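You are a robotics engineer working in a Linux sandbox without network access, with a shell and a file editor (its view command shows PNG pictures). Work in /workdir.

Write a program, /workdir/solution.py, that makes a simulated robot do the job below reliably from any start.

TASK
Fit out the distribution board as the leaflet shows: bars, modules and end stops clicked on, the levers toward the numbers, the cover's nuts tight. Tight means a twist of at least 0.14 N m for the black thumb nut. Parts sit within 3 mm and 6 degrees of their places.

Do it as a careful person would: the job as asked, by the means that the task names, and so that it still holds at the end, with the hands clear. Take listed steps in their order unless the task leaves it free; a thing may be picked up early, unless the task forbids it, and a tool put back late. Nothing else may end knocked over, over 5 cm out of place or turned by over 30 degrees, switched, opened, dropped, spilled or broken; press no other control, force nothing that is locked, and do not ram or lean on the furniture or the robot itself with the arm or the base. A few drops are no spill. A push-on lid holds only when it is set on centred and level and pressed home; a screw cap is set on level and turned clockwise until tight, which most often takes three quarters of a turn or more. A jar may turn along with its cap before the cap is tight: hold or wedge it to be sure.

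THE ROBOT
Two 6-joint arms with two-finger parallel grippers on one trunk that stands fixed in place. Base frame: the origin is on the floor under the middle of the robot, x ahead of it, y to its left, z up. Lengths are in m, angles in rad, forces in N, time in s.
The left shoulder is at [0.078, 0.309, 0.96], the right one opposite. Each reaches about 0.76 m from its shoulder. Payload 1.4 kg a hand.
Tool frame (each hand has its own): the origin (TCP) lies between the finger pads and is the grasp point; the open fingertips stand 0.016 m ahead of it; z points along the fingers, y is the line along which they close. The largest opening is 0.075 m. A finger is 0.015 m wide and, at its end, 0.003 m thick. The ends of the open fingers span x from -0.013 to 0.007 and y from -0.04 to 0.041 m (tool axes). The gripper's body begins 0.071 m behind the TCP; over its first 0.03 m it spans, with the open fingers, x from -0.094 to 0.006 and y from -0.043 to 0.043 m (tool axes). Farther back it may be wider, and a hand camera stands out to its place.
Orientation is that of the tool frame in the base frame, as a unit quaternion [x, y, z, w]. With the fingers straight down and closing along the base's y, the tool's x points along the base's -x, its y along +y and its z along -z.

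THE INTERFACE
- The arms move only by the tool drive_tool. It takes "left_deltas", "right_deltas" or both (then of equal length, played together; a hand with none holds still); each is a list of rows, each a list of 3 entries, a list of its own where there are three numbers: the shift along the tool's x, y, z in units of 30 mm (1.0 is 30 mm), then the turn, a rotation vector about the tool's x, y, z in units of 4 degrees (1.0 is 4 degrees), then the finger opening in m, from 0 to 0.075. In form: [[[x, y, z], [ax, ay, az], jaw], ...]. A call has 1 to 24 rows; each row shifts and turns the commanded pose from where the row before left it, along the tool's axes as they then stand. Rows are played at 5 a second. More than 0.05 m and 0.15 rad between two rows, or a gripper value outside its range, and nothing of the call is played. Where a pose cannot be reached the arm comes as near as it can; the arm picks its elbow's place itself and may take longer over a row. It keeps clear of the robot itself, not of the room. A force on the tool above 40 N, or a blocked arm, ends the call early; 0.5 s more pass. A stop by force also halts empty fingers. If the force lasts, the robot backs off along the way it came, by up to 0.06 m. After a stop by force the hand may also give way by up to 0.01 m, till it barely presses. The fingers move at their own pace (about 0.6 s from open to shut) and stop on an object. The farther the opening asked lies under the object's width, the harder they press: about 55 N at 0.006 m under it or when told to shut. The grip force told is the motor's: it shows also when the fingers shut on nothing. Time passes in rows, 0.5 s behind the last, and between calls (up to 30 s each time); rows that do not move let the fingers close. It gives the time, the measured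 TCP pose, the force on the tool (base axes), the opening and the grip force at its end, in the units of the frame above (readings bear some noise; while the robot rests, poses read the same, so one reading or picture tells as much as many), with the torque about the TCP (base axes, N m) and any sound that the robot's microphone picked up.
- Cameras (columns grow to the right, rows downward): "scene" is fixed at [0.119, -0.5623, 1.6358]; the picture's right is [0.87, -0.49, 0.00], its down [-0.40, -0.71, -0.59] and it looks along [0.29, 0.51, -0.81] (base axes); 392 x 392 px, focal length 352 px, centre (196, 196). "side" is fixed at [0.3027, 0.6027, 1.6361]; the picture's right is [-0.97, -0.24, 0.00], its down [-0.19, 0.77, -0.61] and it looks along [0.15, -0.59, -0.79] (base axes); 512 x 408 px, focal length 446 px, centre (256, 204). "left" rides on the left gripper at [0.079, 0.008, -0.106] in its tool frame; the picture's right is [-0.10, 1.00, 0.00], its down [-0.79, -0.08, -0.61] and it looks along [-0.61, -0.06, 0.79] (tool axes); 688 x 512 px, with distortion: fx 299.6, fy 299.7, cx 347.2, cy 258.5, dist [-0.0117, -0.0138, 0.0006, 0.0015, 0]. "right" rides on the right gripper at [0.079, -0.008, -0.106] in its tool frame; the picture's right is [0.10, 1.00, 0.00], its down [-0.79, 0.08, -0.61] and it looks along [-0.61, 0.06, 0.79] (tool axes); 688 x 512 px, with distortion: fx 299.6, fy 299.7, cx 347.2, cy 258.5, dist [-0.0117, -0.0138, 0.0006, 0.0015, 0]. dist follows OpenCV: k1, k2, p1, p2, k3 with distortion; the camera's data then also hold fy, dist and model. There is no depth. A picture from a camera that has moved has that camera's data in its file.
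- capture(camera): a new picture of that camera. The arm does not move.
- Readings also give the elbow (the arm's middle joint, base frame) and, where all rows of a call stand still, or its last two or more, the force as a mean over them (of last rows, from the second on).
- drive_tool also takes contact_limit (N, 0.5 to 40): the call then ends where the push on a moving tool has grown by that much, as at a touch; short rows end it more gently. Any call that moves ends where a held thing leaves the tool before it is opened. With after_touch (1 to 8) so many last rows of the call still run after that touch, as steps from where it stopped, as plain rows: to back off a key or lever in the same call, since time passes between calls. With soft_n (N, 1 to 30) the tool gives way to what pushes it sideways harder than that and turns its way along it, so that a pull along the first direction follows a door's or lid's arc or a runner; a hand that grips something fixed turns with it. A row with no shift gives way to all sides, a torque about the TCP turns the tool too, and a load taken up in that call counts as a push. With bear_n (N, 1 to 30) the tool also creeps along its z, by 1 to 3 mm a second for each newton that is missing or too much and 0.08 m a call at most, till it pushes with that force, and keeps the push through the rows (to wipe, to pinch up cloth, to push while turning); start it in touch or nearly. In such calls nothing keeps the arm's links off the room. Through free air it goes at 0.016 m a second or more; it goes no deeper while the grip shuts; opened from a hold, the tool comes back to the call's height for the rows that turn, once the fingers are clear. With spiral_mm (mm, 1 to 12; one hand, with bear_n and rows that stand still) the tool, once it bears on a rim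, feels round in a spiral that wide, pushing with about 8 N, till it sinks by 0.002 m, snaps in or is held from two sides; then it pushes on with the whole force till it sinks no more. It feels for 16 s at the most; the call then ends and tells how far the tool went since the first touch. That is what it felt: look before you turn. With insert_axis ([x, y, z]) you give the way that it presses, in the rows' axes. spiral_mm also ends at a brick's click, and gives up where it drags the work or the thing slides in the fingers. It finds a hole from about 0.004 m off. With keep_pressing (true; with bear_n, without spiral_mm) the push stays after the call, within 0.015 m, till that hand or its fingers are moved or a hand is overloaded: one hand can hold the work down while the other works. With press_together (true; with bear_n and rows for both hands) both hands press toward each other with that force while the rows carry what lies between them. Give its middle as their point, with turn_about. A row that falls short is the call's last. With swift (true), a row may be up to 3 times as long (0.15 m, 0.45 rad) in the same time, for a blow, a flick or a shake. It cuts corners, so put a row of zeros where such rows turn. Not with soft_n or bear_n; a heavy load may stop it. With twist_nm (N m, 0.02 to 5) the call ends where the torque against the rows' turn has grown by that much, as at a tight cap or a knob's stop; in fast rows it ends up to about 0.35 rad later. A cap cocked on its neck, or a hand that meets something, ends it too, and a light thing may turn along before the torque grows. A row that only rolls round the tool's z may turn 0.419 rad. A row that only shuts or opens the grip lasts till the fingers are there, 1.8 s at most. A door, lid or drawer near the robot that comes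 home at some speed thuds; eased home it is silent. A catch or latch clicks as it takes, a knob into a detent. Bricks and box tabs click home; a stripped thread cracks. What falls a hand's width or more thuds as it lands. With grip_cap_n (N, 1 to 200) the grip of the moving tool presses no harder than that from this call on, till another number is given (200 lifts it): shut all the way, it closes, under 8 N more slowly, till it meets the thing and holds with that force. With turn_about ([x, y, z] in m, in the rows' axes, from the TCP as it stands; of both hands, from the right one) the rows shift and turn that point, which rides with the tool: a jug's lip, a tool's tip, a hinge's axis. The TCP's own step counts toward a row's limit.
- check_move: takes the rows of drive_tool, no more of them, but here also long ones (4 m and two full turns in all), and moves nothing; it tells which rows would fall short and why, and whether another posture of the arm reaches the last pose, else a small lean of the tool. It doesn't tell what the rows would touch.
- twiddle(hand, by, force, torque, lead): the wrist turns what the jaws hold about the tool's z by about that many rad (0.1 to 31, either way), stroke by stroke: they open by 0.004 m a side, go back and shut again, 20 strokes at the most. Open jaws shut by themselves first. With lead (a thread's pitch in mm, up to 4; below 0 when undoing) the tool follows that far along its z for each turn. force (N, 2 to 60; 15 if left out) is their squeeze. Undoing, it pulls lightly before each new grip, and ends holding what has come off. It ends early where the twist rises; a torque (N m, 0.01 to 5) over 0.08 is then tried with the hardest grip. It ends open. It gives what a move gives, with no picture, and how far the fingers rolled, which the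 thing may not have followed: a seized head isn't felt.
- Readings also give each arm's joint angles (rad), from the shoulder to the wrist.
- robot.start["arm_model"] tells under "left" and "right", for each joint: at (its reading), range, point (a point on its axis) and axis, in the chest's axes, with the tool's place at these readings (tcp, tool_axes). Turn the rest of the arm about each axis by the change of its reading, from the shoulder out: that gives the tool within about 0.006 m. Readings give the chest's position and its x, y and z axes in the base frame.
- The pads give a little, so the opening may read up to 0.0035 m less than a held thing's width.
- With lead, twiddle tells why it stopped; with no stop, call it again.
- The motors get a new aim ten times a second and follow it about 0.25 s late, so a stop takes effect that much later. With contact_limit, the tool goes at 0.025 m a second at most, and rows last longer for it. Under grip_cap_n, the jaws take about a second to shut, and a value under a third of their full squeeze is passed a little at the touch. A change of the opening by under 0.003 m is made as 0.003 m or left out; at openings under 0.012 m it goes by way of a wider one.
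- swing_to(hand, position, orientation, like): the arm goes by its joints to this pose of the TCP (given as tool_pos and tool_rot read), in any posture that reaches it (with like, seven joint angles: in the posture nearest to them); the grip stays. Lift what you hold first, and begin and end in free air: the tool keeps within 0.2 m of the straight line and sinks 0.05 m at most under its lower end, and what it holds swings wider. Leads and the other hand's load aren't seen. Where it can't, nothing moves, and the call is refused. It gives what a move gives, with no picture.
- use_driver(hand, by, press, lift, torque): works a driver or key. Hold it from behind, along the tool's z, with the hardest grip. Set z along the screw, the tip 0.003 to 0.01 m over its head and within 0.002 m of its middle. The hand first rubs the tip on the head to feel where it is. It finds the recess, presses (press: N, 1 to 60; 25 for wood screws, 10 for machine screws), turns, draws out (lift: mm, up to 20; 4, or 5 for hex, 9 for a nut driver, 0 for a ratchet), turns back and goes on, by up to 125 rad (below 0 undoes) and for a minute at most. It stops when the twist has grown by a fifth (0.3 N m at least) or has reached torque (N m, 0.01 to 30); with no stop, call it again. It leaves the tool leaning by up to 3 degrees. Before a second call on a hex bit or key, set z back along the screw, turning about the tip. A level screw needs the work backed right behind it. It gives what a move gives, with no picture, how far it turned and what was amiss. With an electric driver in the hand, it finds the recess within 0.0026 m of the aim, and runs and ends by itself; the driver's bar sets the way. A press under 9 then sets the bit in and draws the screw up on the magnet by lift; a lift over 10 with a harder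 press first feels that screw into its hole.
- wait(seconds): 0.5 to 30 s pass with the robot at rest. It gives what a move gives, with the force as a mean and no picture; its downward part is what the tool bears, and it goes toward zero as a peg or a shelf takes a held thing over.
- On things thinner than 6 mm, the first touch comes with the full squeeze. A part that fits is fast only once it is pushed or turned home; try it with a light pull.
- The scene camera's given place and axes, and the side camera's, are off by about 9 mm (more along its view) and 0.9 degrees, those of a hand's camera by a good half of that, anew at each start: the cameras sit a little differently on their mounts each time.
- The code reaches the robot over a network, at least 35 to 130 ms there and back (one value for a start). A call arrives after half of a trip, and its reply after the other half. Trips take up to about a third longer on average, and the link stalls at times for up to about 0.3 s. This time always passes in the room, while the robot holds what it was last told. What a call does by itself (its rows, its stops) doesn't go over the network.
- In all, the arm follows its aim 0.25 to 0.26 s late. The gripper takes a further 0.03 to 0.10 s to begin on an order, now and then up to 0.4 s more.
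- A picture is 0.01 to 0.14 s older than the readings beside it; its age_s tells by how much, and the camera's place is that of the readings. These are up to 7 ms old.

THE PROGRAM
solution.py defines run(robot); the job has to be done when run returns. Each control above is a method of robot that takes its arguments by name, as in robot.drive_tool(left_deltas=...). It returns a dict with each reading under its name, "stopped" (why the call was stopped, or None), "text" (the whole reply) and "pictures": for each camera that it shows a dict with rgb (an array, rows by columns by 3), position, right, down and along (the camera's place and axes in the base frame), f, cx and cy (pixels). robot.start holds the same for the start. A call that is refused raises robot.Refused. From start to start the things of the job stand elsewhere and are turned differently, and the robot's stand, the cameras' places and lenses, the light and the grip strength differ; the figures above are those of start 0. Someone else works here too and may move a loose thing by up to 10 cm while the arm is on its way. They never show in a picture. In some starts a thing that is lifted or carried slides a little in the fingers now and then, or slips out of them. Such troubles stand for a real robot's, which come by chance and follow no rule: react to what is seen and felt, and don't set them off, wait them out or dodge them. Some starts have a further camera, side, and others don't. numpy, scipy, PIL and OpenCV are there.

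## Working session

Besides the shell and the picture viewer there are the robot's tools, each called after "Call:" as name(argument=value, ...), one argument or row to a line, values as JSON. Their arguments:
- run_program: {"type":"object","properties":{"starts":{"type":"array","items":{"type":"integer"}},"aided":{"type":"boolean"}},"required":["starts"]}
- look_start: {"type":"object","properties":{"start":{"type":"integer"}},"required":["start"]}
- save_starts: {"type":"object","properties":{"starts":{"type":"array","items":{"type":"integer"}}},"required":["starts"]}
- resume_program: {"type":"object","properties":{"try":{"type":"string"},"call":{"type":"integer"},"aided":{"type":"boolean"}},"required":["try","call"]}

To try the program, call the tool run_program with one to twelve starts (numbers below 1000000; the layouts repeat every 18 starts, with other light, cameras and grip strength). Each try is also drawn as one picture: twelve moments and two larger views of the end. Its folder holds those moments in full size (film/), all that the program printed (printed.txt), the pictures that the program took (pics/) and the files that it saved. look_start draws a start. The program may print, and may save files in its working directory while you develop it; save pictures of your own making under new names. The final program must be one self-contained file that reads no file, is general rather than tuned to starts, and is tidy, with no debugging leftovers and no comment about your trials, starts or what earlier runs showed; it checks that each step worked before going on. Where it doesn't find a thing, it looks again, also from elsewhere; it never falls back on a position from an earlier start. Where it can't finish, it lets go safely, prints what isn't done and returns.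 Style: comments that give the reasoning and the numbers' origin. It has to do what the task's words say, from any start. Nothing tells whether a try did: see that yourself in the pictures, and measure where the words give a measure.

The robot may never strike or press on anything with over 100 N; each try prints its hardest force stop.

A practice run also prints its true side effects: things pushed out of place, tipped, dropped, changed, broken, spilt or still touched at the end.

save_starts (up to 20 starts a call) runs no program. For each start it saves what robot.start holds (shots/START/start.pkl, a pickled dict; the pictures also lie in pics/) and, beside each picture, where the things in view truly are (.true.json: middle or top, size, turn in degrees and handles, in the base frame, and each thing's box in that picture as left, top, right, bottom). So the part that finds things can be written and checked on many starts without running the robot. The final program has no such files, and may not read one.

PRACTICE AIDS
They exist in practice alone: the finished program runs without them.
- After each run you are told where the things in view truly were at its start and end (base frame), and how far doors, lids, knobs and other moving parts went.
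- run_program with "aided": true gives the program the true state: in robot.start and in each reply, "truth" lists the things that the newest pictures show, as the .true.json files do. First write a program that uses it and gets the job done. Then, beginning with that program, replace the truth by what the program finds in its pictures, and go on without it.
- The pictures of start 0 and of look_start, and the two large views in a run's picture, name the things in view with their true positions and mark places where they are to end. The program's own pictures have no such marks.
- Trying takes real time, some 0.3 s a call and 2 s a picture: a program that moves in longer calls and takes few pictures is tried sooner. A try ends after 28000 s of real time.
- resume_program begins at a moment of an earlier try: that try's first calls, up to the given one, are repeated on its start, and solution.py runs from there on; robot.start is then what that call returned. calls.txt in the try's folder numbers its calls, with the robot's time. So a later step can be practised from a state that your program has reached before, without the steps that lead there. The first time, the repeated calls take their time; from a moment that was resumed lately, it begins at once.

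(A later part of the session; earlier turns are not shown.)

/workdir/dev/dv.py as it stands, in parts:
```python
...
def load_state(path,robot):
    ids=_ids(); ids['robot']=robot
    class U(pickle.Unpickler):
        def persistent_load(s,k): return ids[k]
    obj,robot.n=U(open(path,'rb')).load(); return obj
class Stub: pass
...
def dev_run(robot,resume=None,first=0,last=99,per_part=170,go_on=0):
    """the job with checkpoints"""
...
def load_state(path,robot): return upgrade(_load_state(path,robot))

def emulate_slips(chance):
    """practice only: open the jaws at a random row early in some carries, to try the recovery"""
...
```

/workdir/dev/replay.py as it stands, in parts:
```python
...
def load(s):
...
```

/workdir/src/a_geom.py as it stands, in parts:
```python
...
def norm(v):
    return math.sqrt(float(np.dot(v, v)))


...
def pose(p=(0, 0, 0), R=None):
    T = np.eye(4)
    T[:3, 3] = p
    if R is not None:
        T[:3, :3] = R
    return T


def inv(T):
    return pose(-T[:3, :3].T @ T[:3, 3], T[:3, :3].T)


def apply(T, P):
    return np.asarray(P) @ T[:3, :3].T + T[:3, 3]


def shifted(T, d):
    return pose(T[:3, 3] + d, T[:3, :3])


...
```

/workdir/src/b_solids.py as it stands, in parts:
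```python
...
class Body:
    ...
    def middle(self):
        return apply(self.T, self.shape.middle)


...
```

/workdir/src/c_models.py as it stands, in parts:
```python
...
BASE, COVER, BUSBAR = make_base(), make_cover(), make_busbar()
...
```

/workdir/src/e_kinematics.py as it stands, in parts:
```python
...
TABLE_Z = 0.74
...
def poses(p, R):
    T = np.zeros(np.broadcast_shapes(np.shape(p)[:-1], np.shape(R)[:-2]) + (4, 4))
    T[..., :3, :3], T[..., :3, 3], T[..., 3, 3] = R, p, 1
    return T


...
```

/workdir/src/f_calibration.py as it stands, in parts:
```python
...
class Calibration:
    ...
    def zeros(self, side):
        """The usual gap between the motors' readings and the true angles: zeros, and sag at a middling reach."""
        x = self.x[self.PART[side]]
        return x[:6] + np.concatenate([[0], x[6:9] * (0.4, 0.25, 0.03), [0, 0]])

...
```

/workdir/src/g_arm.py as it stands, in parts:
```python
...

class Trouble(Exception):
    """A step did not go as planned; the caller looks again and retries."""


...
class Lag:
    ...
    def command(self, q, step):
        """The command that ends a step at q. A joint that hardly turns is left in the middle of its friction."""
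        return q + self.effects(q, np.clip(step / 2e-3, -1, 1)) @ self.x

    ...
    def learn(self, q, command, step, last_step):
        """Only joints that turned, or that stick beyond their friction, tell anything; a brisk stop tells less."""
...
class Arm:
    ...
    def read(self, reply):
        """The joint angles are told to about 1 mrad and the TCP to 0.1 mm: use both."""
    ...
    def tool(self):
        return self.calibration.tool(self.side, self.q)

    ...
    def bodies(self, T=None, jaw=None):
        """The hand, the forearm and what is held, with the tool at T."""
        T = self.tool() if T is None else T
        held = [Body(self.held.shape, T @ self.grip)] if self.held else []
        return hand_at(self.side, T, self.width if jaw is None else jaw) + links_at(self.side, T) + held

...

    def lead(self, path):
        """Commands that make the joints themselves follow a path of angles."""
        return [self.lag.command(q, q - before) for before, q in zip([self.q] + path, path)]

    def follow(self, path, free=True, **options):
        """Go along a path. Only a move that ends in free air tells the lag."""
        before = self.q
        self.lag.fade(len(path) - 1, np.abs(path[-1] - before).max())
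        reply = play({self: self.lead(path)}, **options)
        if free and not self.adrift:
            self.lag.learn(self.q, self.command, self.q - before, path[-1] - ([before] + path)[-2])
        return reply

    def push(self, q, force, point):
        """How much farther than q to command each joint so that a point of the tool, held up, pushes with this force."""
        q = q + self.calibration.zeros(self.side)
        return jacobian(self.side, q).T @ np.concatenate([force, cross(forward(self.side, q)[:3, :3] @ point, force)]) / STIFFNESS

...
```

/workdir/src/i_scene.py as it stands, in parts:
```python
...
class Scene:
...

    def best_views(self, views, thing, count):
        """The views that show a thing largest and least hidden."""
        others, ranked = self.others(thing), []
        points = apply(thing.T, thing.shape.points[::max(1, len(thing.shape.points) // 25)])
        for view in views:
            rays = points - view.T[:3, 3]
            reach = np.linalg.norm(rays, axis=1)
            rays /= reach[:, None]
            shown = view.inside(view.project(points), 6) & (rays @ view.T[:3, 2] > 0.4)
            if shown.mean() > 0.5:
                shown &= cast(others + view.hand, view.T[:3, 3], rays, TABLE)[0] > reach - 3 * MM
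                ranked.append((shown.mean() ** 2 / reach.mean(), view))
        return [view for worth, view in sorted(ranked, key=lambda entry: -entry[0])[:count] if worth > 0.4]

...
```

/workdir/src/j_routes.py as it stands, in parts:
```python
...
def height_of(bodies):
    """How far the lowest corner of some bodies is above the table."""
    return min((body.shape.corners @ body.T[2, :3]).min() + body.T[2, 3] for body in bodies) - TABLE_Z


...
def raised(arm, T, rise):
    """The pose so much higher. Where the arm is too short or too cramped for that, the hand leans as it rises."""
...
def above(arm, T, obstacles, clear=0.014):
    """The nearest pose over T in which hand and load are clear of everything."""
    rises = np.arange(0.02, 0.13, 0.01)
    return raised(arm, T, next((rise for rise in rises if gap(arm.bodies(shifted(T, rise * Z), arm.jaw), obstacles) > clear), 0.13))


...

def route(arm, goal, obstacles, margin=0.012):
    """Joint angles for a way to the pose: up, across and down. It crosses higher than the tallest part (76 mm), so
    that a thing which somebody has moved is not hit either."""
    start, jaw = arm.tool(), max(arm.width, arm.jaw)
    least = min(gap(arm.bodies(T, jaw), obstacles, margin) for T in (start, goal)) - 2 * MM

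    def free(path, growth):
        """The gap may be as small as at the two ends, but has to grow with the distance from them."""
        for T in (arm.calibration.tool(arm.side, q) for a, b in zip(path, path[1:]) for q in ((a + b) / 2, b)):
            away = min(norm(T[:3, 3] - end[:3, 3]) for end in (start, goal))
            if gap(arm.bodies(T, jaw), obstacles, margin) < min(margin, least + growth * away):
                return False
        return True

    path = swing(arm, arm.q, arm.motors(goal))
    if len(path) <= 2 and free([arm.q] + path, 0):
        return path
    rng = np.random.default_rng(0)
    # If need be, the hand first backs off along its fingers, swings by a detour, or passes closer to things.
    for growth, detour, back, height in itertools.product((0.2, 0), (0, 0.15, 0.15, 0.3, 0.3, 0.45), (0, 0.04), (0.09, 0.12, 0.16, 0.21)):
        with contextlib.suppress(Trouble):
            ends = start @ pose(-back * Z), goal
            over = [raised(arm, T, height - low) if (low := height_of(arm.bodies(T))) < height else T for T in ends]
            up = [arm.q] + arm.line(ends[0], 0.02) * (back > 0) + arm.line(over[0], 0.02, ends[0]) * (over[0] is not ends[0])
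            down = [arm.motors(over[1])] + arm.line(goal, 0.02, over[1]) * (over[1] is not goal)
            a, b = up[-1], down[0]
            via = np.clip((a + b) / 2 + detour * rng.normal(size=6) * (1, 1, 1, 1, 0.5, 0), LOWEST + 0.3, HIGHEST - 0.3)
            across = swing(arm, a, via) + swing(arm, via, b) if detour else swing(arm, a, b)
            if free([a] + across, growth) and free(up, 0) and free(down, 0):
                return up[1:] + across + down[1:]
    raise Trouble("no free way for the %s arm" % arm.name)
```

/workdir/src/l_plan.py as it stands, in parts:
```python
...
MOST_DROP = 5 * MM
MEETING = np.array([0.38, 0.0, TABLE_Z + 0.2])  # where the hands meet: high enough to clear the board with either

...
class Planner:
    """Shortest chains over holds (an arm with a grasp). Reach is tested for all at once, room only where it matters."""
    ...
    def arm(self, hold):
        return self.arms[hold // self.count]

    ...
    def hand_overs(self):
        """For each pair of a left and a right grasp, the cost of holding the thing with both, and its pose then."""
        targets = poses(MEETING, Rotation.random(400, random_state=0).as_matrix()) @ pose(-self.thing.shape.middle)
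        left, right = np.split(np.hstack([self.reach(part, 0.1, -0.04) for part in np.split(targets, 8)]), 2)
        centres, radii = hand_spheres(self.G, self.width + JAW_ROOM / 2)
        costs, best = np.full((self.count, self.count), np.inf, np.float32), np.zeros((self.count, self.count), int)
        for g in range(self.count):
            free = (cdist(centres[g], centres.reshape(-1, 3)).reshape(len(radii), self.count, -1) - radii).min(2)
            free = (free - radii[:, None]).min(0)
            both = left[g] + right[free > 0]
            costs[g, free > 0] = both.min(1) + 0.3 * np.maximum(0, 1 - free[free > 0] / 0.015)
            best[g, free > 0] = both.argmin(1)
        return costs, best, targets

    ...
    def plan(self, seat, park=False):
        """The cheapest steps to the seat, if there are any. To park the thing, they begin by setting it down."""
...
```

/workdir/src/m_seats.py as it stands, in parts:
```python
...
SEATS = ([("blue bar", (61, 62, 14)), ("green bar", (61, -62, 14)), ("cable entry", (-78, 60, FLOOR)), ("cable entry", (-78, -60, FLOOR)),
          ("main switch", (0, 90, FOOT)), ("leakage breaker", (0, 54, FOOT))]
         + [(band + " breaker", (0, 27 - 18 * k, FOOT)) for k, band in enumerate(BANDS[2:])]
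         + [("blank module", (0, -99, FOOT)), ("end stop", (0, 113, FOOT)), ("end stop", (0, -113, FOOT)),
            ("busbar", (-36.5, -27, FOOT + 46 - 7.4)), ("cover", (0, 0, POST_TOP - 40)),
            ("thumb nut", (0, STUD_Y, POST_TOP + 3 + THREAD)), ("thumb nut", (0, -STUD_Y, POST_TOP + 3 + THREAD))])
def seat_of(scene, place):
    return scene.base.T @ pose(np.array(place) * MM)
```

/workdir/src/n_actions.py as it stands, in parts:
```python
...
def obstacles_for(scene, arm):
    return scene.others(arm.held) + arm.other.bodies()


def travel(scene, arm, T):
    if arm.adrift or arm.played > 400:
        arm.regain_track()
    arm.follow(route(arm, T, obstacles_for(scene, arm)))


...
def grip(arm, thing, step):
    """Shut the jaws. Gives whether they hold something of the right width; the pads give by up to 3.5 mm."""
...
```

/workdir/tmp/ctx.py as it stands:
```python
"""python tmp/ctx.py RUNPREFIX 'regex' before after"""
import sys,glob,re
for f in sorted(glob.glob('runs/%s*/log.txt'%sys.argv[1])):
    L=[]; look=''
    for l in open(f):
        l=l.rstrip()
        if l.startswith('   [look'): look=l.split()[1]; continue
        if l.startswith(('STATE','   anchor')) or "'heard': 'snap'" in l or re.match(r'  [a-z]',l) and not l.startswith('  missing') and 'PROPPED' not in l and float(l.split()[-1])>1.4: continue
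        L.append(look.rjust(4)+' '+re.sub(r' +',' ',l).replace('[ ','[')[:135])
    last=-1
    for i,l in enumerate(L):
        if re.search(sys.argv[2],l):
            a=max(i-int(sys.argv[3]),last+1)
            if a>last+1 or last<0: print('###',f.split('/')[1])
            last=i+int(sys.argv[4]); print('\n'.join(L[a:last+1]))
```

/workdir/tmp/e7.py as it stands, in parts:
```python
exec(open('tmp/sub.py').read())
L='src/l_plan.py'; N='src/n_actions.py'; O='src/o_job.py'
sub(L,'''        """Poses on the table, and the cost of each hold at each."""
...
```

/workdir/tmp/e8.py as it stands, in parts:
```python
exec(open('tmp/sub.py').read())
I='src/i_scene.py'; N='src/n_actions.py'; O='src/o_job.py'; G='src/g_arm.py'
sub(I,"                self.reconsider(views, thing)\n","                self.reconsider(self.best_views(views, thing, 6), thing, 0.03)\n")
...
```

```bash
cd /workdir; cat > tmp/ed.py <<'E'
import sys; sys.path.insert(0,'tmp'); from sub import sub
# keep loads away from the table's edges
sub('src/i_scene.py','''    def best_views(self, views, thing, count):''','''    def inward(self, point):
        """The level shift that takes a point 9 cm in from the table's edges: a part that falls may bounce nearly so far."""
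        place = apply(inv(self.base.T), point)[:2]
        return self.base.T[:3, :2] @ (np.clip(place, self.table_low + 0.09, self.table_high - 0.09) - place)

    def best_views(self, views, thing, count):''')
sub('src/l_plan.py','''MEETING = np.array([0.38, 0.0, TABLE_Z + 0.2])  # where the hands meet: high enough to clear the board with either''',
'''MEETING = np.array([0.38, 0.0, TABLE_Z + 0.2])  # where the hands meet, if that is well over the table; both clear the board''')
sub('src/l_plan.py','''        targets = poses(MEETING, Rotation.random(400, random_state=0).as_matrix()) @ pose(-self.thing.shape.middle)''',
'''        meeting = MEETING + self.scene.inward(MEETING)
        targets = poses(meeting, Rotation.random(400, random_state=0).as_matrix()) @ pose(-self.thing.shape.middle)''')
sub('src/j_routes.py','''def route(arm, goal, obstacles, margin=0.012):
    """Joint angles for a way to the pose: up, across and down. It crosses higher than the tallest part (76 mm), so
    that a thing which somebody has moved is not hit either."""''','''def route(arm, goal, obstacles, slant, margin=0.012):
    """Joint angles for a way to the pose: up, across and down. It crosses higher than the tallest part (76 mm), so
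    that a thing which somebody has moved is not hit either. If there is room, the way up leans by the shift `slant`."""''')
sub('src/j_routes.py','''    # If need be, the hand first backs off along its fingers, swings by a detour, or passes closer to things.
    for growth, detour, back, height in itertools.product((0.2, 0), (0, 0.15, 0.15, 0.3, 0.3, 0.45), (0, 0.04), (0.09, 0.12, 0.16, 0.21)):
        with contextlib.suppress(Trouble):
            ends = start @ pose(-back * Z), goal
            over = [raised(arm, T, height - low) if (low := height_of(arm.bodies(T))) < height else T for T in ends]
''','''    # If need be, the hand first backs off along its fingers, swings by a detour, or passes closer to things.
    for growth, detour, back, height, share in itertools.product((0.2, 0), (0, 0.15, 0.15, 0.3, 0.3, 0.45), (0, 0.04),
                                                                 (0.09, 0.12, 0.16, 0.21), (1, 0.5, 0) if slant.any() else (0,)):
        with contextlib.suppress(Trouble):
            ends = start @ pose(-back * Z), goal
            over = [raised(arm, shifted(T, shift), height - low) if (low := height_of(arm.bodies(T))) < height else T
                    for T, shift in zip(ends, (share * slant, np.zeros(3)))]
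''')
sub('src/n_actions.py','''    arm.follow(route(arm, T, obstacles_for(scene, arm)))''','''    slant = scene.inward(arm.held.middle()) if arm.held else np.zeros(3)
    arm.follow(route(arm, T, obstacles_for(scene, arm), slant))''')
# the cover's weight
sub('src/g_arm.py','''    def lead(self, path):
        """Commands that make the joints themselves follow a path of angles."""
        return [self.lag.command(q, q - before) for before, q in zip([self.q] + path, path)]
''','''    def bearing(self, q):
        """How much farther to command each joint for the load. Only the cover is heavy enough to tell."""
        return self.push(q, COVER_WEIGHT * Z, self.grip[:3, 3]) if self.held and self.held.shape is COVER else 0.0

    def lead(self, path):
        """Commands that make the joints themselves follow a path of angles."""
        return [self.lag.command(q, q - before) + self.bearing(q) for before, q in zip([self.q] + path, path)]
''')
sub('src/g_arm.py','''            self.lag.learn(self.q, self.command, self.q - before, path[-1] - ([before] + path)[-2])''',
'''            self.lag.learn(self.q, self.command - self.bearing(self.q), self.q - before, path[-1] - ([before] + path)[-2])''')
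sub('src/g_arm.py','''

class Trouble(Exception):''','''COVER_WEIGHT = 2.0  # N, from how far the joints give under it


class Trouble(Exception):''')
E
python tmp/ed.py; sed -n 1,14p src/g_arm.py; grep -n "route(" src/*.py dev/*.py; cat tmp/wt.py
```

```text
# ---------------------------------------------------------------------------
# Moving an arm
# ---------------------------------------------------------------------------
ROW_SHIFT, ROW_TURN, ROWS_PER_CALL = 0.045, 0.135, 24  # a tenth under the limits of a row
WIDE_OPEN = 0.075
STIFFNESS = np.array([80.0, 80, 80, 10, 10, 10])  # N m/rad; fits the force readings against command minus angle
COVER_WEIGHT = 2.0  # N, from how far the joints give under it


class Trouble(Exception):
    """A step did not go as planned; the caller looks again and retries."""

src/j_routes.py:42:def route(arm, goal, obstacles, slant, margin=0.012):
src/n_actions.py:32:    arm.follow(route(arm, T, obstacles_for(scene, arm), slant))
dev/xp.py:17:    r=arm.follow(route(arm,T,obstacles)); return r
exec(open('dev/head.txt').read())
import glob,pickle
A={j:[] for j in (1,2,3,4,5)}
for d in sorted(glob.glob('runs/05[24]_start*')):
    robot=Stub(); robot.start=None
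    sc=load_state(d+'/p1.state',robot); c=apply(sc.base.T,(0,0,.08))
    f=open(d+'/moves.pkl','rb')
    while True:
        try: m=pickle.load(f)
        except EOFError: break
        if m['stopped'] or m['who'][0]!='follow' or m['who'][1] not in('travel','settle','rise'): continue
        q=m['after']+sc.calibration.zeros(m['side']); T,pts,ax=chain(m['side'],q)
        if norm((T[:3,3]-c)[:2])>0.1: continue
        lever=np.cross(ax,c-pts)[:,2]*(m['held']=='cover')
        st=m['after']-m['before']; last=m['cmds'][-1]-([m['before']]+list(m['cmds']))[-2]
        for j in A:
            if abs(st[j])>0.008 and (len(m['cmds'])<2 or np.sign(last[j])==np.sign(st[j])): A[j].append((1,np.sign(st[j]),lever[j]/STIFFNESS[j],(m['cmds'][-1]-m['after'])[j]))
for j,a in A.items():
    a=np.array(a); x=np.linalg.lstsq(a[:,:3],a[:,3],rcond=None)[0]; r=a[:,3]-a[:,:3]@x; k=a[:,2]!=0
    print(j,len(a),k.sum(),'bias %.1f fric %.1f weight %.2f N'%(x[0]*1e3,x[1]*1e3,x[2]),'rms %.1f cover rms %.1f'%(r.std()*1e3,r[k].std()*1e3),'mean sag %.1f'%(a[k,2].mean()*x[2]*1e3))
```

```bash
cd /workdir; python tmp/ctx.py 054 'do not get round the nut|nut does not go in|in the way of the thumb' 6 5 | head -70; python tmp/ctx.py 052 'do not get round the nut' 4 3 | head -50
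```

```text
### 054_start133
 820  pressed off [-0.6 1. 2.6] turn [0.7 0.7 0.2] F [9.1 -2.8 -2.3] w 20.7 False
 820  held thumb nut edges 0.90/0 shown 1.00 [-0.4 0. -0.3][0. -2.1 -0. ] wide 0.90 [-0.3 0. -0.3][-0. -2.4 -0.3]
 842  settle 4 [-2.606 3.758 -3.226] miss 4.7 room 0.54 [9.8 -2.7 -5.6]
 842  hover off [-0.5 0.7 3.8] turn [0.7 0.8 0.1] F [9.8 -2.7 -5.6] w 20.7
 842  lowered off [-0.6 0.6 2.1] turn [0.4 0.4 0.1] F [9.1 -3.3 2.6] w 20.7 aim [0.5 -0.7]
 842  pressed off [-0.6 1.1 2.5] turn [0.5 0.3 0.2] F [4.9 -0.7 -1.5] w 20.7 False
 842 thumb nut: something is in the way of the thumb nut
 842 PLAN thumb nut fiL8/22 0.9 t=1278 call 851 cpu 266
 842  held thumb nut edges 0.89/0 shown 1.00 [-0.3 0. -0.3][-0. -2.6 -0. ] wide 0.88 [-0.3 0. -0.3][-0. -3. -0.2]
 853  settle 3 [-1.48 1.494 -5.801] miss 2.7 room 0.53 [-6.8 4.4 -10.6]
 853  held thumb nut edges 0.88/0 shown 1.00 [-0.3 0. -0.3][-0. -2.6 -0. ] wide 0.88 [-0.3 0. -0.3][-0.1 -3. -0.3]
 858  settle 4 [-1.773 1.469 -4.035] miss 2.6 room 0.54 [-9.5 5.5 -10.2]
### 054_start133
 858  held thumb nut edges 0.88/0 shown 1.00 [-0.2 -0. -0.3][-0. -2.8 -0. ] wide 0.88 [-0.2 -0. -0.3][-0. -3.2 -0.3]
 880  settle 4 [-3.313 3.122 -3.644] miss 4.7 room 0.52 [-3.3 3.8 -8.9]
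 880  hover off [-0.8 0.6 3.4] turn [0.6 0.9 -0. ] F [-3.3 3.8 -8.9] w 20.7
 880  lowered off [-0.6 0.6 2. ] turn [0.6 0.7 -0. ] F [11.4 -4.6 2. ] w 20.7 aim [0.5 -0.7]
 880  pressed off [-1. 1.1 2. ] turn [0.6 0.8 0. ] F [-6.1 3.7 -4.7] w 20.7 False
 880  settle 4 [-3.933 3.866 -3.755] miss 5.6 room 0.51 [5.4 -1.6 -4.7]
 880 thumb nut: something is in the way of the thumb nut
 880 PLAN thumb nut seL8/22 piL10/22 fiL10/22 1.4 t=1320 call 892 cpu 271
 880  held thumb nut edges 0.98/0 shown 1.00 [-0.4 0.1 -0.1][0.1 3.3 -0. ] wide 0.93 [-0.4 0.1 -0. ][0.2 3.6 0. ]
 898  locate thumb nut edges 0.88/77 colours 0.63 [7.698 -5.048 0.438] [0.075 -0.002 -0.169]
 898 PLAN thumb nut piL10/22 fiL10/22 0.2 t=1331 call 898 cpu 274
 900  locate thumb nut edges 0.89/77 colours 0.80 [-1.201 1.508 0.371] [0.136 0.037 2.599]
### 054_start135
 785  settle 4 [-1.598 0.451 -1.865] miss 2.1 room 0.46 [-3.9 1.3 -1.3]
 785  * twist 0.11 23 z 4.16 hand [-0.364 -0.311 8.339] [-4. 2.1 -0.3] w 20.5 None
 785  * twist 0.14 23 z 3.70 hand [-1.036 -0.319 8.975] [-11.5 5.7 -2.7] w 20.8 None
 785  * twist 0.07 23 z 3.24 hand [-0.89 -0.176 7.115] [-9.3 3.8 -1.7] w 20.5 None
 785  * twist 0.05 23 z 2.78 hand [-0.352 -0.609 8.693] [-3.3 2.3 -1.8] w 20.8 None
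 785  settle 4 [-3.82 0.982 -2.483] miss 4.3 room 0.46 [-6.1 2.4 -1.7]
 785 thumb nut: the fingers do not get round the nut
 785 PLAN stroke left 165.6 tilt 10
 840  * twist 0.08 23 z 2.32 hand [-0.213 0.302 8.671] [-5.2 2.5 -0.7] w 20.8 None
 840  * twist 0.09 23 z 1.86 hand [1.006 1.114 9.798] [-3.3 1.8 0.6] w 20.8 None
 840  * twist 0.07 23 z 1.40 hand [0.119 0.468 10.651] [0.3 -0.1 0.2] w 20.5 None
 840  * twist 0.12 23 z 0.94 hand [0.112 1.194 9.843] [-7.6 3.8 -0.2] w 20.8 None
### 054_start139
 968  locate thumb nut edges 0.94/76 colours 0.69 [-1.068 -0.115 0.859] [0.425 0.04 -1.131]
 968  rests [-1.054 -0.057 0.841] [0.429 0.038 -1.127] 1.64
 968 PLAN stroke right 165.6 tilt 10
 970  * twist 0.13 23 z 6.00 hand [-0.493 0.399 11.026] [-8.4 -3.5 0.2] w 20.6 None
 970  * twist 0.13 23 z 5.54 hand [-0.435 0.071 10.415] [-9.5 -2.3 0.6] w 20.6 None
 970  settle 4 [4.525 1.578 3.179] miss 5.3 room 0.43 [9. 1.1 0. ]
 970 thumb nut: the fingers do not get round the nut
 970 PLAN stroke right 151.20000000000002 tilt 10
 991  * twist 0.14 21 z 5.08 hand [0.145 -1.583 9.218] [-12.4 -2.7 -2.9] w 20.4 None
 991  * twist 0.14 21 z 4.66 hand [-0.179 0.632 9.876] [3.7 0.4 0.4] w 20.6 None
 991  * twist 0.18 21 z 4.24 hand [-1.273 1.36 11.047] [-11.3 -3.1 0. ] w 20.9 None
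 991  * twist 0.16 21 z 3.82 hand [-1.095 1.118 10.905] [-8.9 -1.6 -2.1] w 20.9 None
### 054_start140
 804  * twist 0.13 23 z 3.24 hand [0.337 1.777 10.433] [-6. 3.2 0.2] w 20.6 None
 804  * twist 0.06 23 z 2.78 hand [0.559 1.18 9.291] [-4.1 1.3 0.2] w 20.6 None
 804  * twist 0.06 23 z 2.32 hand [0.647 0.752 10.749] [2.2 -1.4 -0.3] w 20.6 None
 804  * twist 0.16 23 z 1.86 hand [0.022 0.426 8.964] [-12.7 6.6 -3.8] w 20.6 None
 804  * twist 0.11 23 z 1.40 hand [0.187 0.108 9.896] [-2.3 0.7 -0.4] w 20.6 None
 804  settle 4 [2.623 -1.841 5.13 ] miss 4.8 room 0.37 [2.8 -1.9 -1.2]
 804 thumb nut: the fingers do not get round the nut
 804 PLAN stroke left 165.6 tilt 10
 873  * twist 0.06 23 z 0.94 hand [-0.15 -0.504 9.385] [-6.2 2.5 0. ] w 20.6 None
 873  * twist 0.14 23 z 0.48 hand [0.234 0.551 9.425] [-5.7 2.9 0.4] w 20.6 None
 873  [call 886 drive_tool] stopped in row 5 (left hand): the torque grew by the amount asked; the commanded pose is now the measured one {'
 873  * twist -0.02 3 z 0.02 hand [-1.796 -1.455 9.403] [-1.8 0.9 0.5] w 20.6 None
### 052_start129
 991  * twist 0.15 17 z 5.32 hand [0.769 0.263 10.543] [-12.3 3.6 -3.4] w 20.5 [0.535 -0.007 0.822]
 991  * twist 0.21 17 z 4.98 hand [0.801 0.717 10.777] [-13.7 3. -1.9] w 20.5 [0.535 -0.007 0.822]
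 991  * twist 0.22 17 z 4.64 hand [0.755 1.41 10.507] [-16.4 5.8 -0.6] w 20.5 [0.535 -0.007 0.821]
 991  settle 4 [-2.799 3.282 -4.844] miss 5.5 room 0.37 [-8.5 7.5 -1. ]
 991 thumb nut: the fingers do not get round the nut
 991 PLAN stroke left 122.4 tilt 40
1031  settle 3 [-3.181 3.232 -6.795] miss 5.0 room 0.17 [8.8 -8.2 1. ]
1031  * twist 0.08 17 z 4.30 hand [1.377 1.536 9.727] [3.6 -2. -1. ] w 20.5 [0.535 -0.007 0.821]
### 052_start130
 838  * twist 0.12 23 z 6.00 hand [0.636 0.764 8.868] [-0.9 -0.2 -1.5] w 20.5 [0.485 0.043 0.822]
 838  * twist 0.14 23 z 5.54 hand [0.504 -1.032 10.314] [-0.3 -0.7 0. ] w 20.5 [0.485 0.043 0.822]
 838  * twist 0.18 23 z 5.08 hand [0.063 0.222 10.976] [-3.7 1.1 0.3] w 20.5 [0.485 0.043 0.822]
 838  settle 4 [3.039 -1.32 4.438] miss 4.5 room 0.39 [5.6 -3.2 0.2]
 838 thumb nut: the fingers do not get round the nut
 838 PLAN stroke left 165.6 tilt 10
 862  * twist 0.04 23 z 4.62 hand [0.476 -0.252 10.02 ] [2.2 -1.2 2. ] w 20.5 [0.485 0.043 0.821]
 862  settle 4 [1.811 0.453 2.03 ] miss 2.3 room 0.44 [2.7 -2.2 1.3]
### 052_start130
 862  * twist 0.08 23 z 1.86 hand [1.158 0.845 9.82 ] [0.7 -1.5 2.3] w 20.5 [0.485 0.043 0.818]
 862  * twist 0.07 23 z 1.40 hand [1.191 0.283 10.365] [1.3 -1.5 3.8] w 20.3 [0.485 0.043 0.818]
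 862  * twist 0.16 23 z 0.94 hand [1.811 2.387 8.27 ] [-4.1 1.3 1.2] w 20.7 [0.485 0.043 0.817]
 862  * twist 0.11 23 z 0.48 hand [0.916 0.704 9.421] [0.7 -0.9 2.1] w 20.5 [0.485 0.043 0.817]
 862 thumb nut: the fingers do not get round the nut
 862 PLAN stroke left 165.6 tilt 10
 924  [call 928 drive_tool] stopped in row 6 (left hand): the torque grew by the amount asked; the commanded pose is now the measured one {'
 924  * twist -0.10 3 z 0.02 hand [-1.767 -0.564 8.389] [-2.3 0.8 -0.8] w 20.7 [0.485 0.043 0.817]
```

```bash
cd /workdir; cat > tmp/r2.py <<'E'
exec(open('dev/head.txt').read())
import glob,pickle,os
n=0; used={}
for d in sorted(glob.glob('runs/052_start129')+glob.glob('runs/054_start13[2-4]')):
    robot=Stub(); robot.start=None
    for f in sorted(glob.glob(d+'/a*.state'),key=lambda p:int(os.path.basename(p)[1:-6])):
        sc=load_state(f,robot); arm=next((a for a in sc.arms if a.held),None)
        if not arm: continue
        sl=sc.inward(arm.held.middle())
        if not sl.any(): 
            if arm.held.shape is COVER: print('cover bearing',arm.bearing(arm.q))
            continue
        place=[p for nme,p in SEATS if nme==arm.held.kind.name][0]
        t=time.time(); steps=Planner(sc,arm.held).plan(seat_of(sc,place)); t1=time.time()-t
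        if not steps: print(f,'no plan'); continue
        st=steps[0]; T=st.T@st.grasp
        if st.verb!='offer': T=above(arm,T,obstacles_for(sc,arm))
        out=[]
        for s_ in (np.zeros(3),sl):
            t=time.time(); path=route(arm,T,obstacles_for(sc,arm),s_)
            P=np.array([apply(inv(sc.base.T)@sc.calibration.tool(arm.side,q)@arm.grip,arm.held.shape.middle) for q in path])
            e=np.minimum(P[:,:2]-sc.table_low,sc.table_high-P[:,:2]).min(1)
            out.append('%d rows %.1fs edge %s'%(len(path),time.time()-t,(e[:12:2]*1e3).round().astype(int)))
        print(d[-3:],arm.held.kind.name,st.verb,'slant %.0f'%(norm(sl)*1e3),'|',out[0],'|',out[1])
E
python tmp/r2.py 2>&1 | head -70
```

```text
129 blue bar fit slant 42 | 17 rows 0.1s edge [ 57  95 133 170 205 236] | 17 rows 0.1s edge [ 57  95 133 170 205 236]
129 green bar offer slant 25 | 13 rows 0.1s edge [ 65  65  71  91 101 100] | 13 rows 0.1s edge [ 71  84  95 109 113 104]
129 green bar set down slant 44 | 23 rows 0.1s edge [46 44 43 43 46 49] | 23 rows 0.1s edge [46 44 43 43 46 49]
129 green bar fit slant 23 | 15 rows 0.1s edge [ 67  67  85 155 214 259] | 15 rows 0.1s edge [ 73  84 106 168 220 260]
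runs/052_start129/a231.state no plan
129 main switch fit slant 43 | 17 rows 0.1s edge [ 53  79 106 132 158 182] | 17 rows 0.1s edge [ 53  79 106 132 158 182]
129 leakage breaker fit slant 29 | 27 rows 0.2s edge [ 61  61  61  61 103 159] | 27 rows 0.2s edge [ 65  74  82  90 129 181]
runs/052_start129/a445.state no plan
runs/052_start129/a494.state no plan
runs/052_start129/a509.state no plan
runs/052_start129/a616.state no plan
129 blank module set down slant 4 | 28 rows 0.1s edge [86 86 84 78 73 69] | 28 rows 0.1s edge [87 89 88 82 76 73]
129 blank module fit slant 16 | 15 rows 0.1s edge [ 74  74  74 114 159 192] | 15 rows 0.1s edge [ 77  84  90 126 166 195]
129 end stop offer slant 18 | 17 rows 0.1s edge [72 72 72 71 73 76] | 16 rows 0.1s edge [77 86 89 86 85 86]
129 end stop set down slant 43 | 21 rows 0.1s edge [ 56  87 116 141 162 177] | 21 rows 0.1s edge [ 56  87 116 141 162 177]
129 end stop fit slant 37 | 7 rows 0.0s edge [ 71 135 184 208] | 7 rows 0.0s edge [ 71 135 184 208]
runs/052_start129/a802.state no plan
runs/052_start129/a816.state no plan
runs/052_start129/a833.state no plan
129 busbar offer slant 51 | 18 rows 0.1s edge [39 39 40 46 53 62] | 18 rows 0.1s edge [49 70 90 92 94 96]
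129 busbar fit slant 41 | 15 rows 0.1s edge [ 52  67  83 101 119 139] | 15 rows 0.1s edge [ 52  67  83 101 119 139]
cover bearing [ 0.    -0.017 -0.01  -0.034 -0.014 -0.003]
runs/052_start129/a1120.state no plan
132 blue bar offer slant 45 | 15 rows 0.1s edge [ 45  45  66  89 103 110] | 16 rows 0.1s edge [ 50  62  74  96 110 116]
132 green bar offer slant 41 | 21 rows 0.1s edge [49 49 49 48 49 52] | 21 rows 0.2s edge [54 64 69 65 64 64]
132 leakage breaker fit slant 27 | 36 rows 0.2s edge [ 68  68  68  72  90 105] | 36 rows 0.3s edge [ 71  79  86  93 105 115]
132 blue breaker fit slant 23 | 17 rows 0.1s edge [ 67  67  67  80 128 165] | 16 rows 0.1s edge [ 71  79  87 104 150 182]
132 blank module set down slant 48 | 20 rows 0.1s edge [ 42  42  42  66  99 133] | 21 rows 0.2s edge [ 50  66  82  95 116 139]
132 end stop fit slant 22 | 33 rows 0.3s edge [68 68 68 67 65 65] | 33 rows 0.5s edge [71 79 86 89 86 84]
runs/054_start132/a662.state no plan
runs/054_start132/a696.state no plan
132 busbar offer slant 9 | 19 rows 0.1s edge [ 81  81  94 138 169 186] | 19 rows 0.1s edge [ 83  88 103 145 175 189]
cover bearing [ 0.    -0.016 -0.01  -0.031 -0.007 -0.009]
cover bearing [ 0.    -0.012 -0.009 -0.025 -0.013 -0.007]
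cover bearing [ 0.    -0.007 -0.005  0.003  0.01  -0.004]
132 thumb nut fit slant 29 | 12 rows 0.1s edge [ 61  61  77 132 176 202] | 11 rows 0.1s edge [ 68  83 105 157 193 206]
runs/054_start132/a915.state no plan
133 blue bar offer slant 17 | 21 rows 0.1s edge [73 73 76 84 91 96] | 21 rows 0.1s edge [ 77  86  92 100 106 109]
133 green bar set down slant 26 | 22 rows 0.1s edge [ 64  79 131 168 188 191] | 23 rows 0.1s edge [ 72  90 130 171 195 202]
133 leakage breaker set down slant 64 | 15 rows 0.1s edge [ 26  26  45 115 154 109] | 15 rows 0.1s edge [ 33  45  58 112 160 111]
133 leakage breaker set down slant 23 | 40 rows 0.3s edge [ 67  67  67  67  92 117] | 40 rows 0.4s edge [ 71  77  84  90 113 136]
133 yellow breaker fit slant 22 | 12 rows 0.1s edge [ 68  68  68 124 191 206] | 12 rows 0.1s edge [ 73  81  90 137 193 206]
133 blue breaker fit slant 23 | 12 rows 0.1s edge [ 66  67  82 142 194 206] | 11 rows 0.1s edge [ 72  84 107 167 206 206]
runs/054_start133/a436.state no plan
133 green breaker fit slant 18 | 12 rows 0.1s edge [ 72  72  86 137 178 203] | 12 rows 0.1s edge [ 77  86 102 147 183 204]
runs/054_start133/a545.state no plan
133 end stop fit slant 3 | 20 rows 0.1s edge [ 87  87  87 100 143 173] | 20 rows 0.2s edge [ 87  88  89 103 145 175]
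runs/054_start133/a704.state no plan
133 busbar fit slant 18 | 7 rows 0.1s edge [ 72  72 122 169] | 8 rows 0.1s edge [ 76  85 104 157]
cover bearing [ 0.    -0.016 -0.01  -0.027  0.001 -0.008]
cover bearing [ 0.    -0.011 -0.008 -0.016 -0.005 -0.005]
133 thumb nut fit slant 18 | 10 rows 0.0s edge [ 72  72  91 154 198] | 10 rows 0.0s edge [ 77  86 106 162 200]
134 blue bar offer slant 20 | 22 rows 0.1s edge [70 70 73 79 84 87] | 22 rows 0.1s edge [ 75  85  92  97 100 101]
134 green bar set down slant 56 | 17 rows 0.1s edge [34 34 44 74 83 68] | 17 rows 0.1s edge [41 55 70 91 93 71]
134 green bar offer slant 50 | 12 rows 0.1s edge [ 40  40  44  62  83 104] | 13 rows 0.1s edge [ 50  70  90  94 100 107]
runs/054_start134/a199.state no plan
134 yellow breaker fit slant 36 | 9 rows 0.0s edge [ 54 101 152 188 204] | 10 rows 0.1s edge [ 72 105 151 184 202]
runs/054_start134/a413.state no plan
134 green breaker fit slant 6 | 11 rows 0.0s edge [ 84  84 105 188 216 204] | 11 rows 0.0s edge [ 86  89 110 191 216 204]
134 end stop offer slant 22 | 25 rows 0.1s edge [68 68 70 75 79 82] | 25 rows 0.1s edge [73 84 91 96 98 99]
runs/054_start134/a703.state no plan
cover bearing [ 0.    -0.016 -0.01  -0.03  -0.005 -0.01 ]
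runs/054_start134/a955.state no plan
```

```bash
cd /workdir; (cat dev/head.txt; cat <<'E'
lib.DEBUG=1
lib.emulate_slips(0.1)
@logged
def run(robot): dev_run(robot,per_part=400,go_on=1)
E
) > dev/drops.py; cp dev/drops.py solution.py; cat solution.py; cat dev/build.py; cp -r src backup/src_11
```

```text
import sys; sys.path.insert(0,'/workdir/dev'); import build; lib=build.load(); globals().update({k:v for k,v in vars(lib).items() if not k.startswith('__')})
lib.DEBUG=1
lib.emulate_slips(0.1)
@logged
def run(robot): dev_run(robot,per_part=400,go_on=1)
"""concatenate src into dev/lib.py (with dev helpers) and import it"""
import glob,sys,os,importlib.util
def source(): return ''.join(open(f).read() for f in sorted(glob.glob('/workdir/src/[a-y]_*.py')))
def load():
    import types
    m=types.ModuleType('lib'); sys.modules['lib']=m
    for f in ('dv',): exec(compile(open('/workdir/dev/%s.py'%f).read(),'/workdir/dev/%s.py'%f,'exec'),m.__dict__)
    return m
```

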